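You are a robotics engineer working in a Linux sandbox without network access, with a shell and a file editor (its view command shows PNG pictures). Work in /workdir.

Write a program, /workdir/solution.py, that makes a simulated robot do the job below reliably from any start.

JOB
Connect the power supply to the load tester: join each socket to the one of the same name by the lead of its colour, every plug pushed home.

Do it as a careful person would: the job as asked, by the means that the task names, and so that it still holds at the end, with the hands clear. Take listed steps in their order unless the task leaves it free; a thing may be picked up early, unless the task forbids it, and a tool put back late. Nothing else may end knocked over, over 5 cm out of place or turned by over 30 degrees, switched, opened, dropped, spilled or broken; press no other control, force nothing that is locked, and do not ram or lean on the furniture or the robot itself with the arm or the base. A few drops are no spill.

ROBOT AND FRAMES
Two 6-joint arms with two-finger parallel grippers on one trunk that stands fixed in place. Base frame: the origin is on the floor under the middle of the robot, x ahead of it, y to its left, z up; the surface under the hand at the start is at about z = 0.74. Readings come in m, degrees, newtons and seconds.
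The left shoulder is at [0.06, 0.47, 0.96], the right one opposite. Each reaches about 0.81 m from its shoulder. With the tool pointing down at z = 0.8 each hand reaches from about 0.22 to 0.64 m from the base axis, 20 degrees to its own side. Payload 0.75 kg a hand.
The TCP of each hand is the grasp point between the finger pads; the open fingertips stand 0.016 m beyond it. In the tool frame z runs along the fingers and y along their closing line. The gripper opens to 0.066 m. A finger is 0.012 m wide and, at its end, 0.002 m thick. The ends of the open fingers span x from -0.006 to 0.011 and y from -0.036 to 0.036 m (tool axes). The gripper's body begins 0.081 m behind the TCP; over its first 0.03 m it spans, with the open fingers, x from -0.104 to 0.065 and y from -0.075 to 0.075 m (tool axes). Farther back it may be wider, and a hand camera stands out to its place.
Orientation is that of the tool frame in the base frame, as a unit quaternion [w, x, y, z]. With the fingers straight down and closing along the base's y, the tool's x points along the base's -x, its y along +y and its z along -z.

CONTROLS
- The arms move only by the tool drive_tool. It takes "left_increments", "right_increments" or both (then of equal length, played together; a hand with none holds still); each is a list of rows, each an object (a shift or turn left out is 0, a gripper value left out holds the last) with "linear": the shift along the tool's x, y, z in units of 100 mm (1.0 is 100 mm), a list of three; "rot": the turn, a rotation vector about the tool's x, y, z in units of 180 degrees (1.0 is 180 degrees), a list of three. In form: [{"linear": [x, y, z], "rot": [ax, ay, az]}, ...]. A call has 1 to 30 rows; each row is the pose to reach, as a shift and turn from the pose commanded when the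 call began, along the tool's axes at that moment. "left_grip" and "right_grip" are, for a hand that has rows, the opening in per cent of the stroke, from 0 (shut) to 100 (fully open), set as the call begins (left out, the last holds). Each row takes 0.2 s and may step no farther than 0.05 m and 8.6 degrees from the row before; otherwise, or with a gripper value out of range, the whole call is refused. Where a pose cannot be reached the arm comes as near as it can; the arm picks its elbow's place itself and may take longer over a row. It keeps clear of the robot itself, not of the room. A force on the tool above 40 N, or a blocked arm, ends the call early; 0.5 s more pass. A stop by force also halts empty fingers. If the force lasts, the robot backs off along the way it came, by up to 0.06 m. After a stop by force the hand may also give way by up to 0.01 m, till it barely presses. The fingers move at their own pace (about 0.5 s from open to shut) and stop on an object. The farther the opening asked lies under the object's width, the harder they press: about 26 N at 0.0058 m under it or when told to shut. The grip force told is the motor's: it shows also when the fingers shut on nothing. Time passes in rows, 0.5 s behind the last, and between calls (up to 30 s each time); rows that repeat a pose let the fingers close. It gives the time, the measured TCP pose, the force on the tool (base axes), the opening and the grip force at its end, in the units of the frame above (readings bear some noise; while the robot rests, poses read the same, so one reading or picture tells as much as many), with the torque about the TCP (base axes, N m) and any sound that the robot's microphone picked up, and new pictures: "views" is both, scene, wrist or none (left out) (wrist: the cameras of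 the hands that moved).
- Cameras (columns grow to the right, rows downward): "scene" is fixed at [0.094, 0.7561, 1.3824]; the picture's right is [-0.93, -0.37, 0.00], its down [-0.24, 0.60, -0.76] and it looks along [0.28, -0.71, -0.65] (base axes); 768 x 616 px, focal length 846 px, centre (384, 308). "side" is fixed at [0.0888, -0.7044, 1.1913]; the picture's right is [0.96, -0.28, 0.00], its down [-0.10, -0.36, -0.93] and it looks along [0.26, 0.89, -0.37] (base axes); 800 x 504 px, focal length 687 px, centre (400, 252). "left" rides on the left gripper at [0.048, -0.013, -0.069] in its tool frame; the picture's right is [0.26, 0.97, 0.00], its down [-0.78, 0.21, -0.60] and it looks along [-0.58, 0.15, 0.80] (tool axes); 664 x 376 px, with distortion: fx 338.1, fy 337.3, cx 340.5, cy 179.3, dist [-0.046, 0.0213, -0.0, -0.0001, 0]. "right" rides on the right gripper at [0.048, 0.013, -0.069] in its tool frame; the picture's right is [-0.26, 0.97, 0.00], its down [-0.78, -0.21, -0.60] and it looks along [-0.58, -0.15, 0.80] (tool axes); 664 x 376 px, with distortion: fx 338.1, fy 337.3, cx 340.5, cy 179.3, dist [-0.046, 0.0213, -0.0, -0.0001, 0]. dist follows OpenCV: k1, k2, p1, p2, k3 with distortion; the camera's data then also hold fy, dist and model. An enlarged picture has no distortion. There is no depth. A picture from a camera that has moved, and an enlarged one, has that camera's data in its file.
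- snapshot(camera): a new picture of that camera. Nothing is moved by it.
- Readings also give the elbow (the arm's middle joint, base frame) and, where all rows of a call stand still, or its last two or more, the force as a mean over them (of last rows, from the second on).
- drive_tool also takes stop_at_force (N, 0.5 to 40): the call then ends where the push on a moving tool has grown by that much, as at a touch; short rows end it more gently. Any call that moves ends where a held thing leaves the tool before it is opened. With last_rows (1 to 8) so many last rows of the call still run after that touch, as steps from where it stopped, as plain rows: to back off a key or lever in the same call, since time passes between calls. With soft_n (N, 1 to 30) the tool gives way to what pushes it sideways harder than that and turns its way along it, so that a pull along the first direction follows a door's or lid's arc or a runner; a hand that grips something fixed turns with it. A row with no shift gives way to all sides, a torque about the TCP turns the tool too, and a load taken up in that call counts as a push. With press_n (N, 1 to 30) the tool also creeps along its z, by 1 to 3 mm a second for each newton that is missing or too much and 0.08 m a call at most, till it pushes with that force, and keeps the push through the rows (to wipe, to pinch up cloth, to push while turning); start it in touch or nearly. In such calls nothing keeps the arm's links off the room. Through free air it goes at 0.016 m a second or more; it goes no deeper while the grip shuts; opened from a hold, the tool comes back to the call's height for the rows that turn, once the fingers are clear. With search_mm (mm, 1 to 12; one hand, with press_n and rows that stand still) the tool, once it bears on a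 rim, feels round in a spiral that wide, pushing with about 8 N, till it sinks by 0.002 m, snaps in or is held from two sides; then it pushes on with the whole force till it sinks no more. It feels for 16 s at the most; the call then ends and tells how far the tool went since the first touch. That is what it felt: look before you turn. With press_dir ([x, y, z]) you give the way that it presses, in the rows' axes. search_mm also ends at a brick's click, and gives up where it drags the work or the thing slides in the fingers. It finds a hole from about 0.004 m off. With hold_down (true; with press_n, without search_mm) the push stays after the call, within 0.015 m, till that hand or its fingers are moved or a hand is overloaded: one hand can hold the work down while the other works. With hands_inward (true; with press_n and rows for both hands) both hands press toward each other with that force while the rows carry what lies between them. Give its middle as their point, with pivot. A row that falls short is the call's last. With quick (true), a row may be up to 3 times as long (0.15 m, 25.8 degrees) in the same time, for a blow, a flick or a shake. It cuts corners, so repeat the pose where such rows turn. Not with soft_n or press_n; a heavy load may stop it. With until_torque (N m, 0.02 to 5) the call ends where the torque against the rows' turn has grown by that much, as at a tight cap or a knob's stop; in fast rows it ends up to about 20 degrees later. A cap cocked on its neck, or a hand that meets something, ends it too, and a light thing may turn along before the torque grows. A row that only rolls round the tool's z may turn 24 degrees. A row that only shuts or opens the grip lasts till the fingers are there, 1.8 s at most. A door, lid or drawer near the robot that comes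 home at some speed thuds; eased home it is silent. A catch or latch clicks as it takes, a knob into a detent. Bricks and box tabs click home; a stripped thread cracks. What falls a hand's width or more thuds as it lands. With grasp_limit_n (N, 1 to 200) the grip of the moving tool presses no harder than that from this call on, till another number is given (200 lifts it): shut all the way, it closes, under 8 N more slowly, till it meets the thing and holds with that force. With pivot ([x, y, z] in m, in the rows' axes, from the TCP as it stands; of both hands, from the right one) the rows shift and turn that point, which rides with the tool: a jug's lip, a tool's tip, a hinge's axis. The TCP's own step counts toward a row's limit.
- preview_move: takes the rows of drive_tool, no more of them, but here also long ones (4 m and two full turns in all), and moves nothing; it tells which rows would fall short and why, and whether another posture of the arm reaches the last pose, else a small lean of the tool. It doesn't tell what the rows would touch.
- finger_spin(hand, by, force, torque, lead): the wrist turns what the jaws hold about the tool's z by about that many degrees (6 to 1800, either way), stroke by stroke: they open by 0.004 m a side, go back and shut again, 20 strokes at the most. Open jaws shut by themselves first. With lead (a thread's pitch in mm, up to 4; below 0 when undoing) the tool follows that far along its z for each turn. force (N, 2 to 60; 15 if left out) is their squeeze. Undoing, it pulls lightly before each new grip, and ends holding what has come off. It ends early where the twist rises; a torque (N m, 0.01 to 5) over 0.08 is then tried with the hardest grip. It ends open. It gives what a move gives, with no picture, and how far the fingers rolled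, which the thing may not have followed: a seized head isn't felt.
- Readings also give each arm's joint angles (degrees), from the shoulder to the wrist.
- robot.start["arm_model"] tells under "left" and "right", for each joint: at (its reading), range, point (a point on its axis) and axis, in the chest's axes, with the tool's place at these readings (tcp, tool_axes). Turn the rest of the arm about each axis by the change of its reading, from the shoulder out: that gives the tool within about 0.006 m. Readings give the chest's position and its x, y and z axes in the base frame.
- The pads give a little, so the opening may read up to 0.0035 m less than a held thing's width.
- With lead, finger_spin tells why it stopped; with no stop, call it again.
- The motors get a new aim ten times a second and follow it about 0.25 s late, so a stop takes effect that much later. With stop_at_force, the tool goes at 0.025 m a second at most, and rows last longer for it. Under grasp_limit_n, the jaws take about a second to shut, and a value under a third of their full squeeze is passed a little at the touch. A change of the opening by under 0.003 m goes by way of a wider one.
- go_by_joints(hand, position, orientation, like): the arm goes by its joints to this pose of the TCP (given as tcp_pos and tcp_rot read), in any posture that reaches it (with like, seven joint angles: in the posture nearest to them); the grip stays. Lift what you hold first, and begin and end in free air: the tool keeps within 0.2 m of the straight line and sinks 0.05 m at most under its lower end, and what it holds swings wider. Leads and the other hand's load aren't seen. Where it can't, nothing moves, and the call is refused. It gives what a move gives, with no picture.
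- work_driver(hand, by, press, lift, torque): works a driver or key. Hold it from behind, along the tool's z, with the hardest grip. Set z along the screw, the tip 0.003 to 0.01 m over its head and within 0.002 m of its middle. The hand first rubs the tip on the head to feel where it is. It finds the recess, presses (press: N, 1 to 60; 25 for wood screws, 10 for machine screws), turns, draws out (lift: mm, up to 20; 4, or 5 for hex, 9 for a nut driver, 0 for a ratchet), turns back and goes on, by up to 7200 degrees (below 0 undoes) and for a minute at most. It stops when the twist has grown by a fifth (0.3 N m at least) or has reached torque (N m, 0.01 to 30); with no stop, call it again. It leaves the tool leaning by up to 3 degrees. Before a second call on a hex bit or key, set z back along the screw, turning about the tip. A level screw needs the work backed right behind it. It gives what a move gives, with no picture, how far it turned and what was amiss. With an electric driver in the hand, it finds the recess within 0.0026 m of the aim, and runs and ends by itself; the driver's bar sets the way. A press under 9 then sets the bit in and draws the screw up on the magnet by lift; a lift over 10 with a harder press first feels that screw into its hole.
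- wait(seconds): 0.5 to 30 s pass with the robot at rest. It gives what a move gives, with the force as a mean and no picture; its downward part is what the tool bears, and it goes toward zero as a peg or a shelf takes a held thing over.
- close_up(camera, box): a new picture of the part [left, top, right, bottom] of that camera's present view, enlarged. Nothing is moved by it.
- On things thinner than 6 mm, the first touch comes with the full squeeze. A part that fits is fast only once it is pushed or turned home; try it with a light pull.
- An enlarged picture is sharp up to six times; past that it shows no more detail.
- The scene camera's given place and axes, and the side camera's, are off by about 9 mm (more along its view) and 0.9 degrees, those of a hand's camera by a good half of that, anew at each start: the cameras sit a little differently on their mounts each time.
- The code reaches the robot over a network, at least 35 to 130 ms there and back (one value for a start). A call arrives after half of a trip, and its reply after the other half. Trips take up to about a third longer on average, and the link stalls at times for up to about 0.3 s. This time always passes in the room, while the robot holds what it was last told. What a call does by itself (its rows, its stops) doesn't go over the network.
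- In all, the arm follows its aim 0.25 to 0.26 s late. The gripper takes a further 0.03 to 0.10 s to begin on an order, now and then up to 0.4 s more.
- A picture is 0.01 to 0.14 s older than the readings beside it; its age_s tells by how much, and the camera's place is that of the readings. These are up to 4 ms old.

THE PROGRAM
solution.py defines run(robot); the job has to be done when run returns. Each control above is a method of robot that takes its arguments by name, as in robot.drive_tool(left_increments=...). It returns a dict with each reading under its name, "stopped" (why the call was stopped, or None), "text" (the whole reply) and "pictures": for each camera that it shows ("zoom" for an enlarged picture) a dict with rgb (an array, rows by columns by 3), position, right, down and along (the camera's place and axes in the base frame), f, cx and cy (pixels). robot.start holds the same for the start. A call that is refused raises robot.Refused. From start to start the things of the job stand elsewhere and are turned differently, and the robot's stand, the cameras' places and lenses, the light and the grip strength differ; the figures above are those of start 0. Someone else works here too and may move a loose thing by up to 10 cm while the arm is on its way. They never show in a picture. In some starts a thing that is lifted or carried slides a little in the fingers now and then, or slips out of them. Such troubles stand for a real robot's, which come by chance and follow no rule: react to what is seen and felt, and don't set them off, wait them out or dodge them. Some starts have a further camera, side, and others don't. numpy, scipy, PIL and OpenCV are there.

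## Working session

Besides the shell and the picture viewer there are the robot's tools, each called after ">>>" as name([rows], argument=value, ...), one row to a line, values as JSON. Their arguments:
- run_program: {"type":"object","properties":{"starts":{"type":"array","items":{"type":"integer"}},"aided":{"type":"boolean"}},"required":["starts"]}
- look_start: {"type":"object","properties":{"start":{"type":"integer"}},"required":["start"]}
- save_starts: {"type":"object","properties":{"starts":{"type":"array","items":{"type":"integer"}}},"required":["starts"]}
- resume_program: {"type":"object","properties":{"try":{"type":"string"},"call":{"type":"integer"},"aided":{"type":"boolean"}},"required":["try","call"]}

Start 0 reads:
time_s: 0.0
left_tcp_pos: [0.3355, 0.2499, 1.0913]
left_tcp_rot: [-0.004, 0.001, 1.0, 0.005]
left_force: [0.6, -0.1, -0.1]
left_moment: [0.01, 0.01, 0.03]
left_width: 0.0661
left_gripper_force: 0.0
left_joint angles: [38.7, -0.6, 0.0, 84.8, -0.2, 96.6, 38.6]
left_elbow: [0.104, 0.4372, 1.259]
right_tcp_pos: [0.3461, -0.0644, 1.003]
right_tcp_rot: [-0.004, -0.003, 1.0, -0.007]
right_force: [0.0, -0.3, 0.0]
right_moment: [-0.02, 0.01, -0.02]
right_width: 0.066
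right_gripper_force: 0.0
right_joint angles: [54.8, 29.6, 0.0, 58.3, 0.0, 93.1, 54.5]
right_elbow: [0.1762, -0.3069, 1.1916]
chest position: [-0.0001, -0.0, 0.9601]
chest axes: [[1.0, 0.0, 0.0], [0.0, 1.0, 0.0], [0.0, 0.0, 1.0]]
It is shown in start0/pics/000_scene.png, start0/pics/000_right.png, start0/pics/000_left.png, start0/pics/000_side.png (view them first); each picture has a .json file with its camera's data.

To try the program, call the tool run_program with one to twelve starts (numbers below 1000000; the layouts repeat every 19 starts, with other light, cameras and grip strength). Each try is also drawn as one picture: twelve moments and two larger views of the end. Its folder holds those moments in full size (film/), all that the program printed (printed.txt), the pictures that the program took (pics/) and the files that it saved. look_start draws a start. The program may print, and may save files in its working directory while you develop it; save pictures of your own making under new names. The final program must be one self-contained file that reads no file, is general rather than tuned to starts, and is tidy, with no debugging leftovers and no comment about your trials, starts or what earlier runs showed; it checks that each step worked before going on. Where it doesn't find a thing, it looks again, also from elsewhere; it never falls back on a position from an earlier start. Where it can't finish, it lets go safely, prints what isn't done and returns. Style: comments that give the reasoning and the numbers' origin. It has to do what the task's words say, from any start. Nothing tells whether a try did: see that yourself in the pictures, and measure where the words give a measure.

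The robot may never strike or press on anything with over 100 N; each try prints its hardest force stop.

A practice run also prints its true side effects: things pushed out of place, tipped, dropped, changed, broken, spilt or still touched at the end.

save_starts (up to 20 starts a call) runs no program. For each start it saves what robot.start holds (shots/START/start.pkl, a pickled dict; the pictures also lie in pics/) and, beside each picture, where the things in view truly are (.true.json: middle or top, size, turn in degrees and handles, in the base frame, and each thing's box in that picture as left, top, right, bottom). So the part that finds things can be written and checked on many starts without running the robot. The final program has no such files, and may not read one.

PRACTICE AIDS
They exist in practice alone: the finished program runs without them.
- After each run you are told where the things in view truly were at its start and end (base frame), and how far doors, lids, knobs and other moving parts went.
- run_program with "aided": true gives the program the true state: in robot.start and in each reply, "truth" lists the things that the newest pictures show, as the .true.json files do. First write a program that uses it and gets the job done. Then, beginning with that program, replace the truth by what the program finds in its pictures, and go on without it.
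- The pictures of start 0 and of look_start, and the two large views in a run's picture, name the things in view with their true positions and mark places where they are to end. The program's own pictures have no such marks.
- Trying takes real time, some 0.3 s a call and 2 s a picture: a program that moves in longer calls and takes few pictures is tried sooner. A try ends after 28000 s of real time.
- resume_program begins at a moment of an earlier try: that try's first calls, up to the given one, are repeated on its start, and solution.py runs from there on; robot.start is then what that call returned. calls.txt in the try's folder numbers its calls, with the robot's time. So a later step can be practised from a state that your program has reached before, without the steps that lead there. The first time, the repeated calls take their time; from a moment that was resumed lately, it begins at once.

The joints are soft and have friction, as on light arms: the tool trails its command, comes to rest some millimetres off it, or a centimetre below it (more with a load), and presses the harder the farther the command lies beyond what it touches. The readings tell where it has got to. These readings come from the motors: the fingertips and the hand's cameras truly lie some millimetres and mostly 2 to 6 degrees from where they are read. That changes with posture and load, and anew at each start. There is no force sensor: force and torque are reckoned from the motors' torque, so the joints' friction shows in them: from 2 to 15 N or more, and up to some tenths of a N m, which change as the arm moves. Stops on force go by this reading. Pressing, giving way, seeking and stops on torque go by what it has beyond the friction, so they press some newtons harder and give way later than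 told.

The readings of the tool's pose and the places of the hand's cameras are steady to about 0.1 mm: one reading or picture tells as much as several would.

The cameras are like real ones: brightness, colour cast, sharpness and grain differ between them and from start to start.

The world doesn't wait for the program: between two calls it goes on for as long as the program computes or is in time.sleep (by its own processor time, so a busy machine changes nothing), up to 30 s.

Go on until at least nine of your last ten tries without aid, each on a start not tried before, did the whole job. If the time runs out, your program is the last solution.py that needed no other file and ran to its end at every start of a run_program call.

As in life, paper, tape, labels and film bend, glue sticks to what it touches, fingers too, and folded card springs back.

```bash
cd /workdir; ls -laR . | head -50; cat start0/pics/*.json; nproc; free -g; python3 -c "import cv2, scipy, numpy; print(cv2.__version__, scipy.__version__, numpy.__version__)"; pip list 2>/dev/null | head -80
```

```text
.:
total 16
drwxr-xr-x  4 agent agent 4096 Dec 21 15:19 .
drwxr-xr-x 22 root  root  4096 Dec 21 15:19 ..
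drwxr-xr-x  2 agent agent 4096 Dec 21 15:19 pics
drwxr-xr-x  3 agent agent 4096 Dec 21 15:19 start0

./pics:
total 8
drwxr-xr-x 2 agent agent 4096 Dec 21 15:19 .
drwxr-xr-x 4 agent agent 4096 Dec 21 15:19 ..

./start0:
total 12
drwxr-xr-x 3 agent agent 4096 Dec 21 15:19 .
drwxr-xr-x 4 agent agent 4096 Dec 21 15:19 ..
drwxr-xr-x 2 agent agent 4096 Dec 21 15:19 pics

./start0/pics:
total 1936
drwxr-xr-x 2 agent agent   4096 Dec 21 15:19 .
drwxr-xr-x 3 agent agent   4096 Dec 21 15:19 ..
-rw-r--r-- 1 agent agent    273 Jan  1  1970 000_left.json
-rw-r--r-- 1 agent agent 340759 Jan  1  1970 000_left.png
-rw-r--r-- 1 agent agent    276 Jan  1  1970 000_right.json
-rw-r--r-- 1 agent agent 331614 Jan  1  1970 000_right.png
-rw-r--r-- 1 agent agent    198 Jan  1  1970 000_scene.json
-rw-r--r-- 1 agent agent 711971 Jan  1  1970 000_scene.png
-rw-r--r-- 1 agent agent    197 Jan  1  1970 000_side.json
-rw-r--r-- 1 agent agent 567083 Jan  1  1970 000_side.png
{"position": [0.2884, 0.2373, 1.162], "right": [-0.2542, 0.9671, 0.0129], "down": [0.7814, 0.1975, 0.5919], "along": [0.5698, 0.1605, -0.8059], "f": 338.1, "cx": 340.5, "cy": 179.3, "fy": 337.3, "dist": [-0.046, 0.0213, -0.0, -0.0001, 0], "model": "radial", "age_s": 0.031}{"position": [0.2989, -0.0504, 1.0705], "right": [0.2513, 0.9677, -0.0157], "down": [0.7824, -0.1937, 0.5918], "along": [0.5698, -0.161, -0.8059], "f": 338.1, "cx": 340.5, "cy": 179.3, "fy": 337.3, "dist": [-0.046, 0.0213, -0.0, -0.0001, 0], "model": "radial", "age_s": 0.038}{"position": [0.094, 0.7561, 1.3824], "right": [-0.9277, -0.3733, 0.0], "down": [-0.2412, 0.5994, -0.7633], "along": [0.2849, -0.7081, -0.6461], "f": 846.2, "cx": 384.0, "cy": 308.0, "age_s": 0.095}{"position": [0.0888, -0.7044, 1.1913], "right": [0.96, -0.2801, 0.0], "down": [-0.1045, -0.3581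, -0.9278], "along": [0.2599, 0.8907, -0.3731], "f": 686.6, "cx": 400.0, "cy": 252.0, "age_s": 0.078}2
               total        used        free      shared  buff/cache   available
Mem:               3           0           3           0           0           3
Swap:              0           0           0
4.12.0 1.16.1 2.3.5
```

View /workdir/start0/pics/000_scene.png

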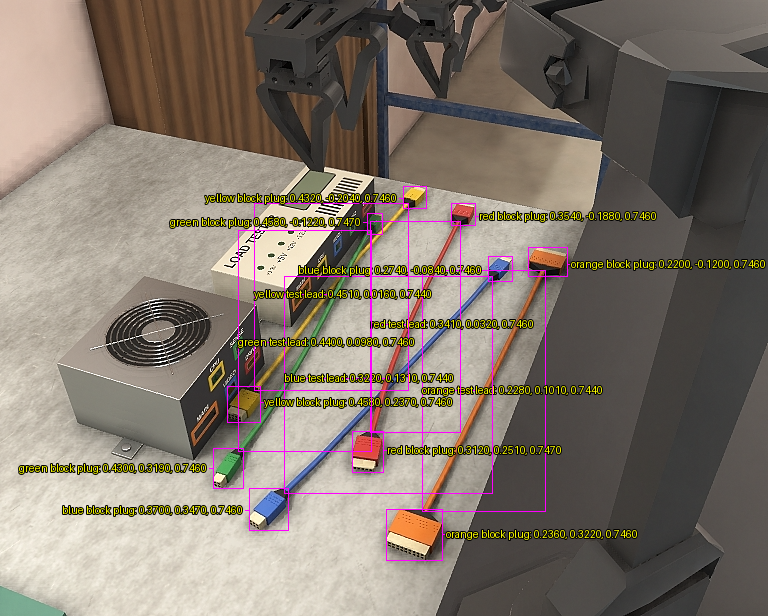

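View /workdir/start0/pics/000_right.png

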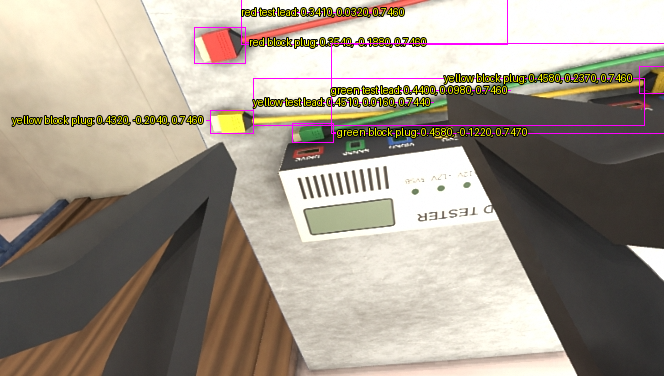

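View /workdir/start0/pics/000_left.png

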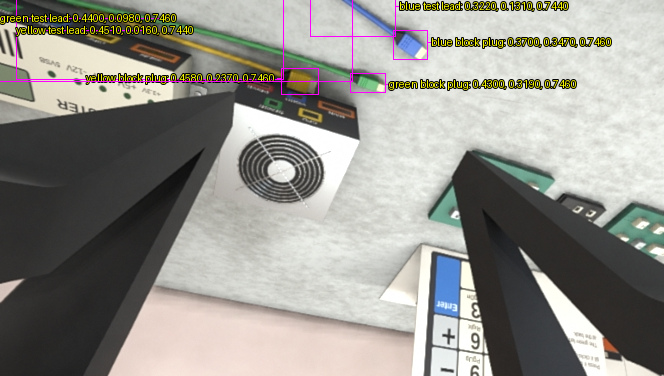

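View /workdir/start0/pics/000_side.png

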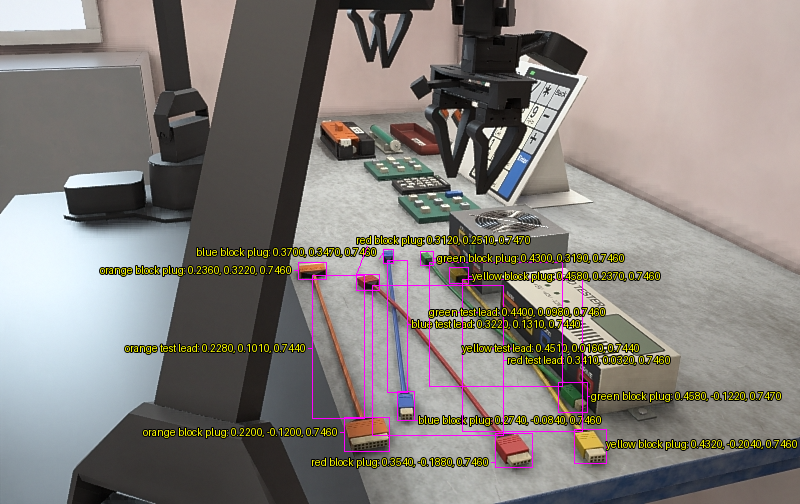

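>>> save_starts(starts=[0,1,2,3,4,5,6,7,8,9,10,11,12,13,14,15,16,17,18])

```text
shots/0: start.pkl, pics/000_scene.true.json, pics/000_right.true.json, pics/000_left.true.json, pics/000_side.true.json
shots/1: start.pkl, pics/000_scene.true.json, pics/000_right.true.json, pics/000_left.true.json, pics/000_side.true.json
shots/2: start.pkl, pics/000_scene.true.json, pics/000_right.true.json, pics/000_left.true.json, pics/000_side.true.json
shots/3: start.pkl, pics/000_scene.true.json, pics/000_right.true.json, pics/000_left.true.json, pics/000_side.true.json
shots/4: start.pkl, pics/000_scene.true.json, pics/000_right.true.json, pics/000_left.true.json, pics/000_side.true.json
shots/5: start.pkl, pics/000_scene.true.json, pics/000_right.true.json, pics/000_left.true.json, pics/000_side.true.json
shots/6: start.pkl, pics/000_scene.true.json, pics/000_right.true.json, pics/000_left.true.json, pics/000_side.true.json
shots/7: start.pkl, pics/000_scene.true.json, pics/000_right.true.json, pics/000_left.true.json, pics/000_side.true.json
shots/8: start.pkl, pics/000_scene.true.json, pics/000_right.true.json, pics/000_left.true.json, pics/000_side.true.json
shots/9: start.pkl, pics/000_scene.true.json, pics/000_right.true.json, pics/000_left.true.json, pics/000_side.true.json
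shots/10: start.pkl, pics/000_scene.true.json, pics/000_right.true.json, pics/000_left.true.json, pics/000_side.true.json
shots/11: start.pkl, pics/000_scene.true.json, pics/000_right.true.json, pics/000_left.true.json, pics/000_side.true.json
shots/12: start.pkl, pics/000_scene.true.json, pics/000_right.true.json, pics/000_left.true.json, pics/000_side.true.json
shots/13: start.pkl, pics/000_scene.true.json, pics/000_right.true.json, pics/000_left.true.json, pics/000_side.true.json
shots/14: start.pkl, pics/000_scene.true.json, pics/000_right.true.json, pics/000_left.true.json, pics/000_side.true.json
shots/15: start.pkl, pics/000_scene.true.json, pics/000_right.true.json, pics/000_left.true.json, pics/000_side.true.json
shots/16: start.pkl, pics/000_scene.true.json, pics/000_right.true.json, pics/000_left.true.json, pics/000_side.true.json
shots/17: start.pkl, pics/000_scene.true.json, pics/000_right.true.json, pics/000_left.true.json, pics/000_side.true.json
shots/18: start.pkl, pics/000_scene.true.json, pics/000_right.true.json, pics/000_left.true.json, pics/000_side.true.json
```

```bash
cd /workdir; ls -la shots/0 shots/0/pics; cat shots/0/pics/000_scene.true.json; python3 -c "
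import pickle
s=pickle.load(open('shots/0/start.pkl','rb'))
for k,v in s.items():
    if k=='pictures':
        for c,p in v.items(): print(c,{a:(b.shape if a=='rgb' else b) for a,b in p.items()})
    else: print(k,repr(v))
"
```

```text
shots/0:
total 4048
drwxr-xr-x  3 agent agent    4096 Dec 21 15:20 .
drwxr-xr-x 21 agent agent    4096 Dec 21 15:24 ..
drwxr-xr-x  2 agent agent    4096 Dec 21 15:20 pics
-rw-r--r--  1 agent agent 4132079 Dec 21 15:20 start.pkl

shots/0/pics:
total 1932
drwxr-xr-x 2 agent agent   4096 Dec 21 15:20 .
drwxr-xr-x 3 agent agent   4096 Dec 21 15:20 ..
-rw-r--r-- 1 agent agent    273 Jan  1  1970 000_left.json
-rw-r--r-- 1 agent agent 339681 Jan  1  1970 000_left.png
-rw-r--r-- 1 agent agent   2599 Jan  1  1970 000_left.true.json
-rw-r--r-- 1 agent agent    276 Jan  1  1970 000_right.json
-rw-r--r-- 1 agent agent 333398 Jan  1  1970 000_right.png
-rw-r--r-- 1 agent agent   2631 Jan  1  1970 000_right.true.json
-rw-r--r-- 1 agent agent    198 Jan  1  1970 000_scene.json
-rw-r--r-- 1 agent agent 699016 Jan  1  1970 000_scene.png
-rw-r--r-- 1 agent agent   2870 Jan  1  1970 000_scene.true.json
-rw-r--r-- 1 agent agent    197 Jan  1  1970 000_side.json
-rw-r--r-- 1 agent agent 558334 Jan  1  1970 000_side.png
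-rw-r--r-- 1 agent agent   2870 Jan  1  1970 000_side.true.json
{"time_s": 0.0, "things": [{"name": "orange test lead", "centre": [0.228, 0.101, 0.744], "corners": [[0.221, -0.099, 0.746], [0.221, -0.099, 0.746], [0.235, 0.301, 0.746], [0.235, 0.301, 0.746]], "top_z": 0.746, "box": [422, 270, 545, 511]}, {"name": "orange block plug", "centre": [0.236, 0.322, 0.746], "size": [0.042, 0.013, 0.044], "yaw": -2.0, "tilt": 90, "foot_top_z": [0.74, 0.753], "box": [386, 509, 442, 560]}, {"name": "orange block plug", "centre": [0.22, -0.12, 0.746], "size": [0.042, 0.013, 0.044], "yaw": 178.0, "tilt": 90, "foot_top_z": [0.74, 0.753], "box": [528, 247, 567, 276]}, {"name": "blue test lead", "centre": [0.322, 0.131, 0.744], "corners": [[0.278, -0.064, 0.746], [0.278, -0.064, 0.746], [0.366, 0.326, 0.746], [0.366, 0.326, 0.746]], "top_z": 0.746, "box": [284, 276, 492, 493]}, {"name": "blue block plug", "centre": [0.37, 0.347, 0.746], "size": [0.017, 0.013, 0.044], "yaw": -13.0, "tilt": 90, "foot_top_z": [0.74, 0.753], "box": [249, 488, 288, 530]}, {"name": "blue block plug", "centre": [0.274, -0.084, 0.746], "size": [0.017, 0.013, 0.044], "yaw": 167.0, "tilt": 90, "foot_top_z": [0.74, 0.753], "box": [488, 256, 512, 281]}, {"name": "red test lead", "centre": [0.341, 0.032, 0.746], "corners": [[0.316, 0.231, 0.749], [0.354, -0.167, 0.746], [0.354, -0.167, 0.746], [0.316, 0.231, 0.749]], "top_z": 0.749, "box": [370, 221, 460, 432]}, {"name": "red block plug", "centre": [0.312, 0.251, 0.747], "size": [0.026, 0.013, 0.044], "yaw": 11.0, "tilt": 86, "foot_top_z": [0.739, 0.755], "box": [352, 431, 383, 472]}, {"name": "red block plug", "centre": [0.354, -0.188, 0.746], "size": [0.026, 0.013, 0.044], "yaw": -178.0, "tilt": 90, "foot_top_z": [0.74, 0.753], "box": [451, 203, 475, 225]}, {"name":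 "yellow test lead", "centre": [0.451, 0.016, 0.744], "corners": [[0.434, -0.183, 0.746], [0.434, -0.183, 0.746], [0.457, 0.216, 0.746], [0.457, 0.216, 0.746]], "top_z": 0.746, "box": [254, 203, 408, 390]}, {"name": "yellow block plug", "centre": [0.458, 0.237, 0.746], "size": [0.021, 0.013, 0.044], "yaw": -1.0, "tilt": 90, "foot_top_z": [0.74, 0.753], "box": [227, 386, 260, 422]}, {"name": "yellow block plug", "centre": [0.432, -0.204, 0.746], "size": [0.021, 0.013, 0.044], "yaw": 172.0, "tilt": 90, "foot_top_z": [0.74, 0.753], "box": [403, 186, 426, 208]}, {"name": "green test lead", "centre": [0.44, 0.098, 0.746], "corners": [[0.43, 0.298, 0.746], [0.457, -0.101, 0.749], [0.457, -0.101, 0.749], [0.43, 0.298, 0.746]], "top_z": 0.75, "box": [238, 230, 371, 451]}, {"name": "green block plug", "centre": [0.43, 0.319, 0.746], "size": [0.013, 0.013, 0.044], "yaw": 0.0, "tilt": 90, "foot_top_z": [0.74, 0.753], "box": [213, 448, 243, 488]}, {"name": "green block plug", "centre": [0.458, -0.122, 0.747], "size": [0.013, 0.013, 0.044], "yaw": -175.0, "tilt": 86, "foot_top_z": [0.739, 0.755], "box": [367, 213, 382, 234]}]}stopped None
text 'time_s: 0.0\nleft_tcp_pos: [0.3355, 0.2499, 1.0913]\nleft_tcp_rot: [-0.004, 0.001, 1.0, 0.005]\nleft_force: [0.6, -0.1, -0.1]\nleft_moment: [0.01, 0.01, 0.03]\nleft_width: 0.0661\nleft_gripper_force: 0.0\nleft_joint angles: [38.7, -0.6, 0.0, 84.8, -0.2, 96.6, 38.6]\nleft_elbow: [0.104, 0.4372, 1.259]\nright_tcp_pos: [0.3461, -0.0644, 1.003]\nright_tcp_rot: [-0.004, -0.003, 1.0, -0.007]\nright_force: [0.0, -0.3, 0.0]\nright_moment: [-0.02, 0.01, -0.02]\nright_width: 0.066\nright_gripper_force: 0.0\nright_joint angles: [54.8, 29.6, 0.0, 58.3, 0.0, 93.1, 54.5]\nright_elbow: [0.1762, -0.3069, 1.1916]\nchest position: [-0.0001, -0.0, 0.9601]\nchest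 axes: [[1.0, 0.0, 0.0], [0.0, 1.0, 0.0], [0.0, 0.0, 1.0]]'
time_s 0.0
left_tcp_pos [0.3355, 0.2499, 1.0913]
left_tcp_rot [-0.004, 0.001, 1.0, 0.005]
left_force [0.6, -0.1, -0.1]
left_moment [0.01, 0.01, 0.03]
left_width 0.0661
left_gripper_force 0.0
left_joint angles [38.7, -0.6, 0.0, 84.8, -0.2, 96.6, 38.6]
left_elbow [0.104, 0.4372, 1.259]
right_tcp_pos [0.3461, -0.0644, 1.003]
right_tcp_rot [-0.004, -0.003, 1.0, -0.007]
right_force [0.0, -0.3, 0.0]
right_moment [-0.02, 0.01, -0.02]
right_width 0.066
right_gripper_force 0.0
right_joint angles [54.8, 29.6, 0.0, 58.3, 0.0, 93.1, 54.5]
right_elbow [0.1762, -0.3069, 1.1916]
chest position [-0.0001, -0.0, 0.9601]
chest axes [[1.0, 0.0, 0.0], [0.0, 1.0, 0.0], [0.0, 0.0, 1.0]]
scene {'position': array([0.094 , 0.7561, 1.3824]), 'right': array([-0.9277, -0.3733,  0.    ]), 'down': array([-0.2412,  0.5994, -0.7633]), 'along': array([ 0.2849, -0.7081, -0.6461]), 'f': 846.2, 'cx': 384.0, 'cy': 308.0, 'age_s': 0.095, 'rgb': (616, 768, 3)}
right {'position': array([ 0.2989, -0.0504,  1.0705]), 'right': array([ 0.2513,  0.9677, -0.0157]), 'down': array([ 0.7824, -0.1937,  0.5918]), 'along': array([ 0.5698, -0.161 , -0.8059]), 'f': 338.1, 'cx': 340.5, 'cy': 179.3, 'fy': 337.3, 'dist': array([-0.046 ,  0.0213, -0.    , -0.0001,  0.    ]), 'model': 'radial', 'age_s': 0.038, 'rgb': (376, 664, 3)}
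left {'position': array([0.2884, 0.2373, 1.162 ]), 'right': array([-0.2542,  0.9671,  0.0129]), 'down': array([0.7814, 0.1975, 0.5919]), 'along': array([ 0.5698,  0.1605, -0.8059]), 'f': 338.1, 'cx': 340.5, 'cy': 179.3, 'fy': 337.3, 'dist': array([-0.046 ,  0.0213, -0.    , -0.0001,  0.    ]), 'model': 'radial', 'age_s': 0.031, 'rgb': (376, 664, 3)}
side {'position': array([ 0.0888, -0.7044,  1.1913]), 'right': array([ 0.96  , -0.2801,  0.    ]), 'down': array([-0.1045, -0.3581, -0.9278]), 'along': array([ 0.2599,  0.8907, -0.3731]), 'f': 686.6, 'cx': 400.0, 'cy': 252.0, 'age_s': 0.078, 'rgb': (504, 800, 3)}
arm_model {'left': {'at': [38.71, -0.55, 0.0, 84.76, -0.15, 96.58, 38.58], 'range': [[-175.0, 175.0], [-104.0, 70.0], [0.0, 0.0], [2.0, 178.0], [-175.0, 175.0], [-105.0, 126.0], [-175.0, 175.0]], 'point': [[0.06, 0.47, -0.048], [0.06, 0.47, 0.0], [0.06, 0.47, 0.0], [0.1042, 0.4346, 0.3006], [0.2595, 0.3101, 0.3208], [0.3371, 0.2479, 0.3309], [0.3362, 0.249, 0.2261]], 'axis': [[0.0, 0.0, -1.0], [0.6254, 0.7803, 0.0], [0.0, 0.0, 0.0], [0.6254, 0.7803, 0.0], [-0.7764, 0.6222, -0.101], [0.6251, 0.7805, 0.0027], [0.009, -0.0106, 0.9999]], 'slides': [False, False, False, False, False, False, False], 'tcp': [0.3354, 0.25, 0.1311], 'tool_axes': [[-1.0, 0.0011, 0.0082], [0.0012, 0.9999, 0.0106], [-0.0082, 0.0106, -0.9999]]}, 'right': {'at': [54.82, 29.57, 0.0, 58.34, -0.01, 93.07, 54.47], 'range': [[-175.0, 175.0], [-104.0, 70.0], [0.0, 0.0], [2.0, 178.0], [-175.0, 175.0], [-105.0, 126.0], [-175.0, 175.0]], 'point': [[0.06, -0.47, -0.0481], [0.06, -0.47, 0.0], [0.06, -0.47, 0.0], [0.1751, -0.3067, 0.2316], [0.2903, -0.1433, 0.2389], [0.3478, -0.0616, 0.2425], [0.3468, -0.0631, 0.1378]], 'axis': [[0.0, 0.0, 1.0], [-0.8174, 0.5761, 0.0], [0.0, 0.0, 0.0], [-0.8174, 0.5761, 0.0],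 [0.5757, 0.8168, 0.0365], [-0.8174, 0.5761, -0.0002], [-0.0097, -0.0141, -0.9999]], 'slides': [False, False, False, False, False, False, False], 'tcp': [0.346, -0.0644, 0.0428], 'tool_axes': [[-0.9999, -0.0053, 0.009], [-0.0054, 0.9999, -0.014], [-0.0089, -0.0141, -0.9999]]}}
```

```bash
cd /workdir; mkdir -p v; python3 -c "
import cv2, numpy as np, os
for grp in range(4):
    ims=[]
    for s in range(grp*6, min(19,grp*6+6)):
        im=cv2.imread(f'shots/{s}/pics/000_scene.png')
        print(s, im.shape, os.path.exists(f'shots/{s}/pics/000_side.png'))
        im=cv2.resize(im,(768,616))
        cv2.putText(im,str(s),(10,30),0,1,(0,0,255),2)
        ims.append(im)
    while len(ims)<6: ims.append(np.zeros_like(ims[0]))
    cv2.imwrite(f'v/scenes{grp}.jpg',np.vstack([np.hstack(ims[:3]),np.hstack(ims[3:])]))
"
```

```text
0 (616, 768, 3) True
1 (616, 768, 3) True
2 (616, 768, 3) True
3 (616, 768, 3) True
4 (616, 768, 3) True
5 (616, 768, 3) True
6 (616, 768, 3) True
7 (616, 768, 3) True
8 (616, 768, 3) True
9 (616, 768, 3) True
10 (616, 768, 3) True
11 (616, 768, 3) True
12 (616, 768, 3) True
13 (616, 768, 3) True
14 (616, 768, 3) True
15 (616, 768, 3) True
16 (616, 768, 3) True
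17 (616, 768, 3) True
18 (616, 768, 3) True
```

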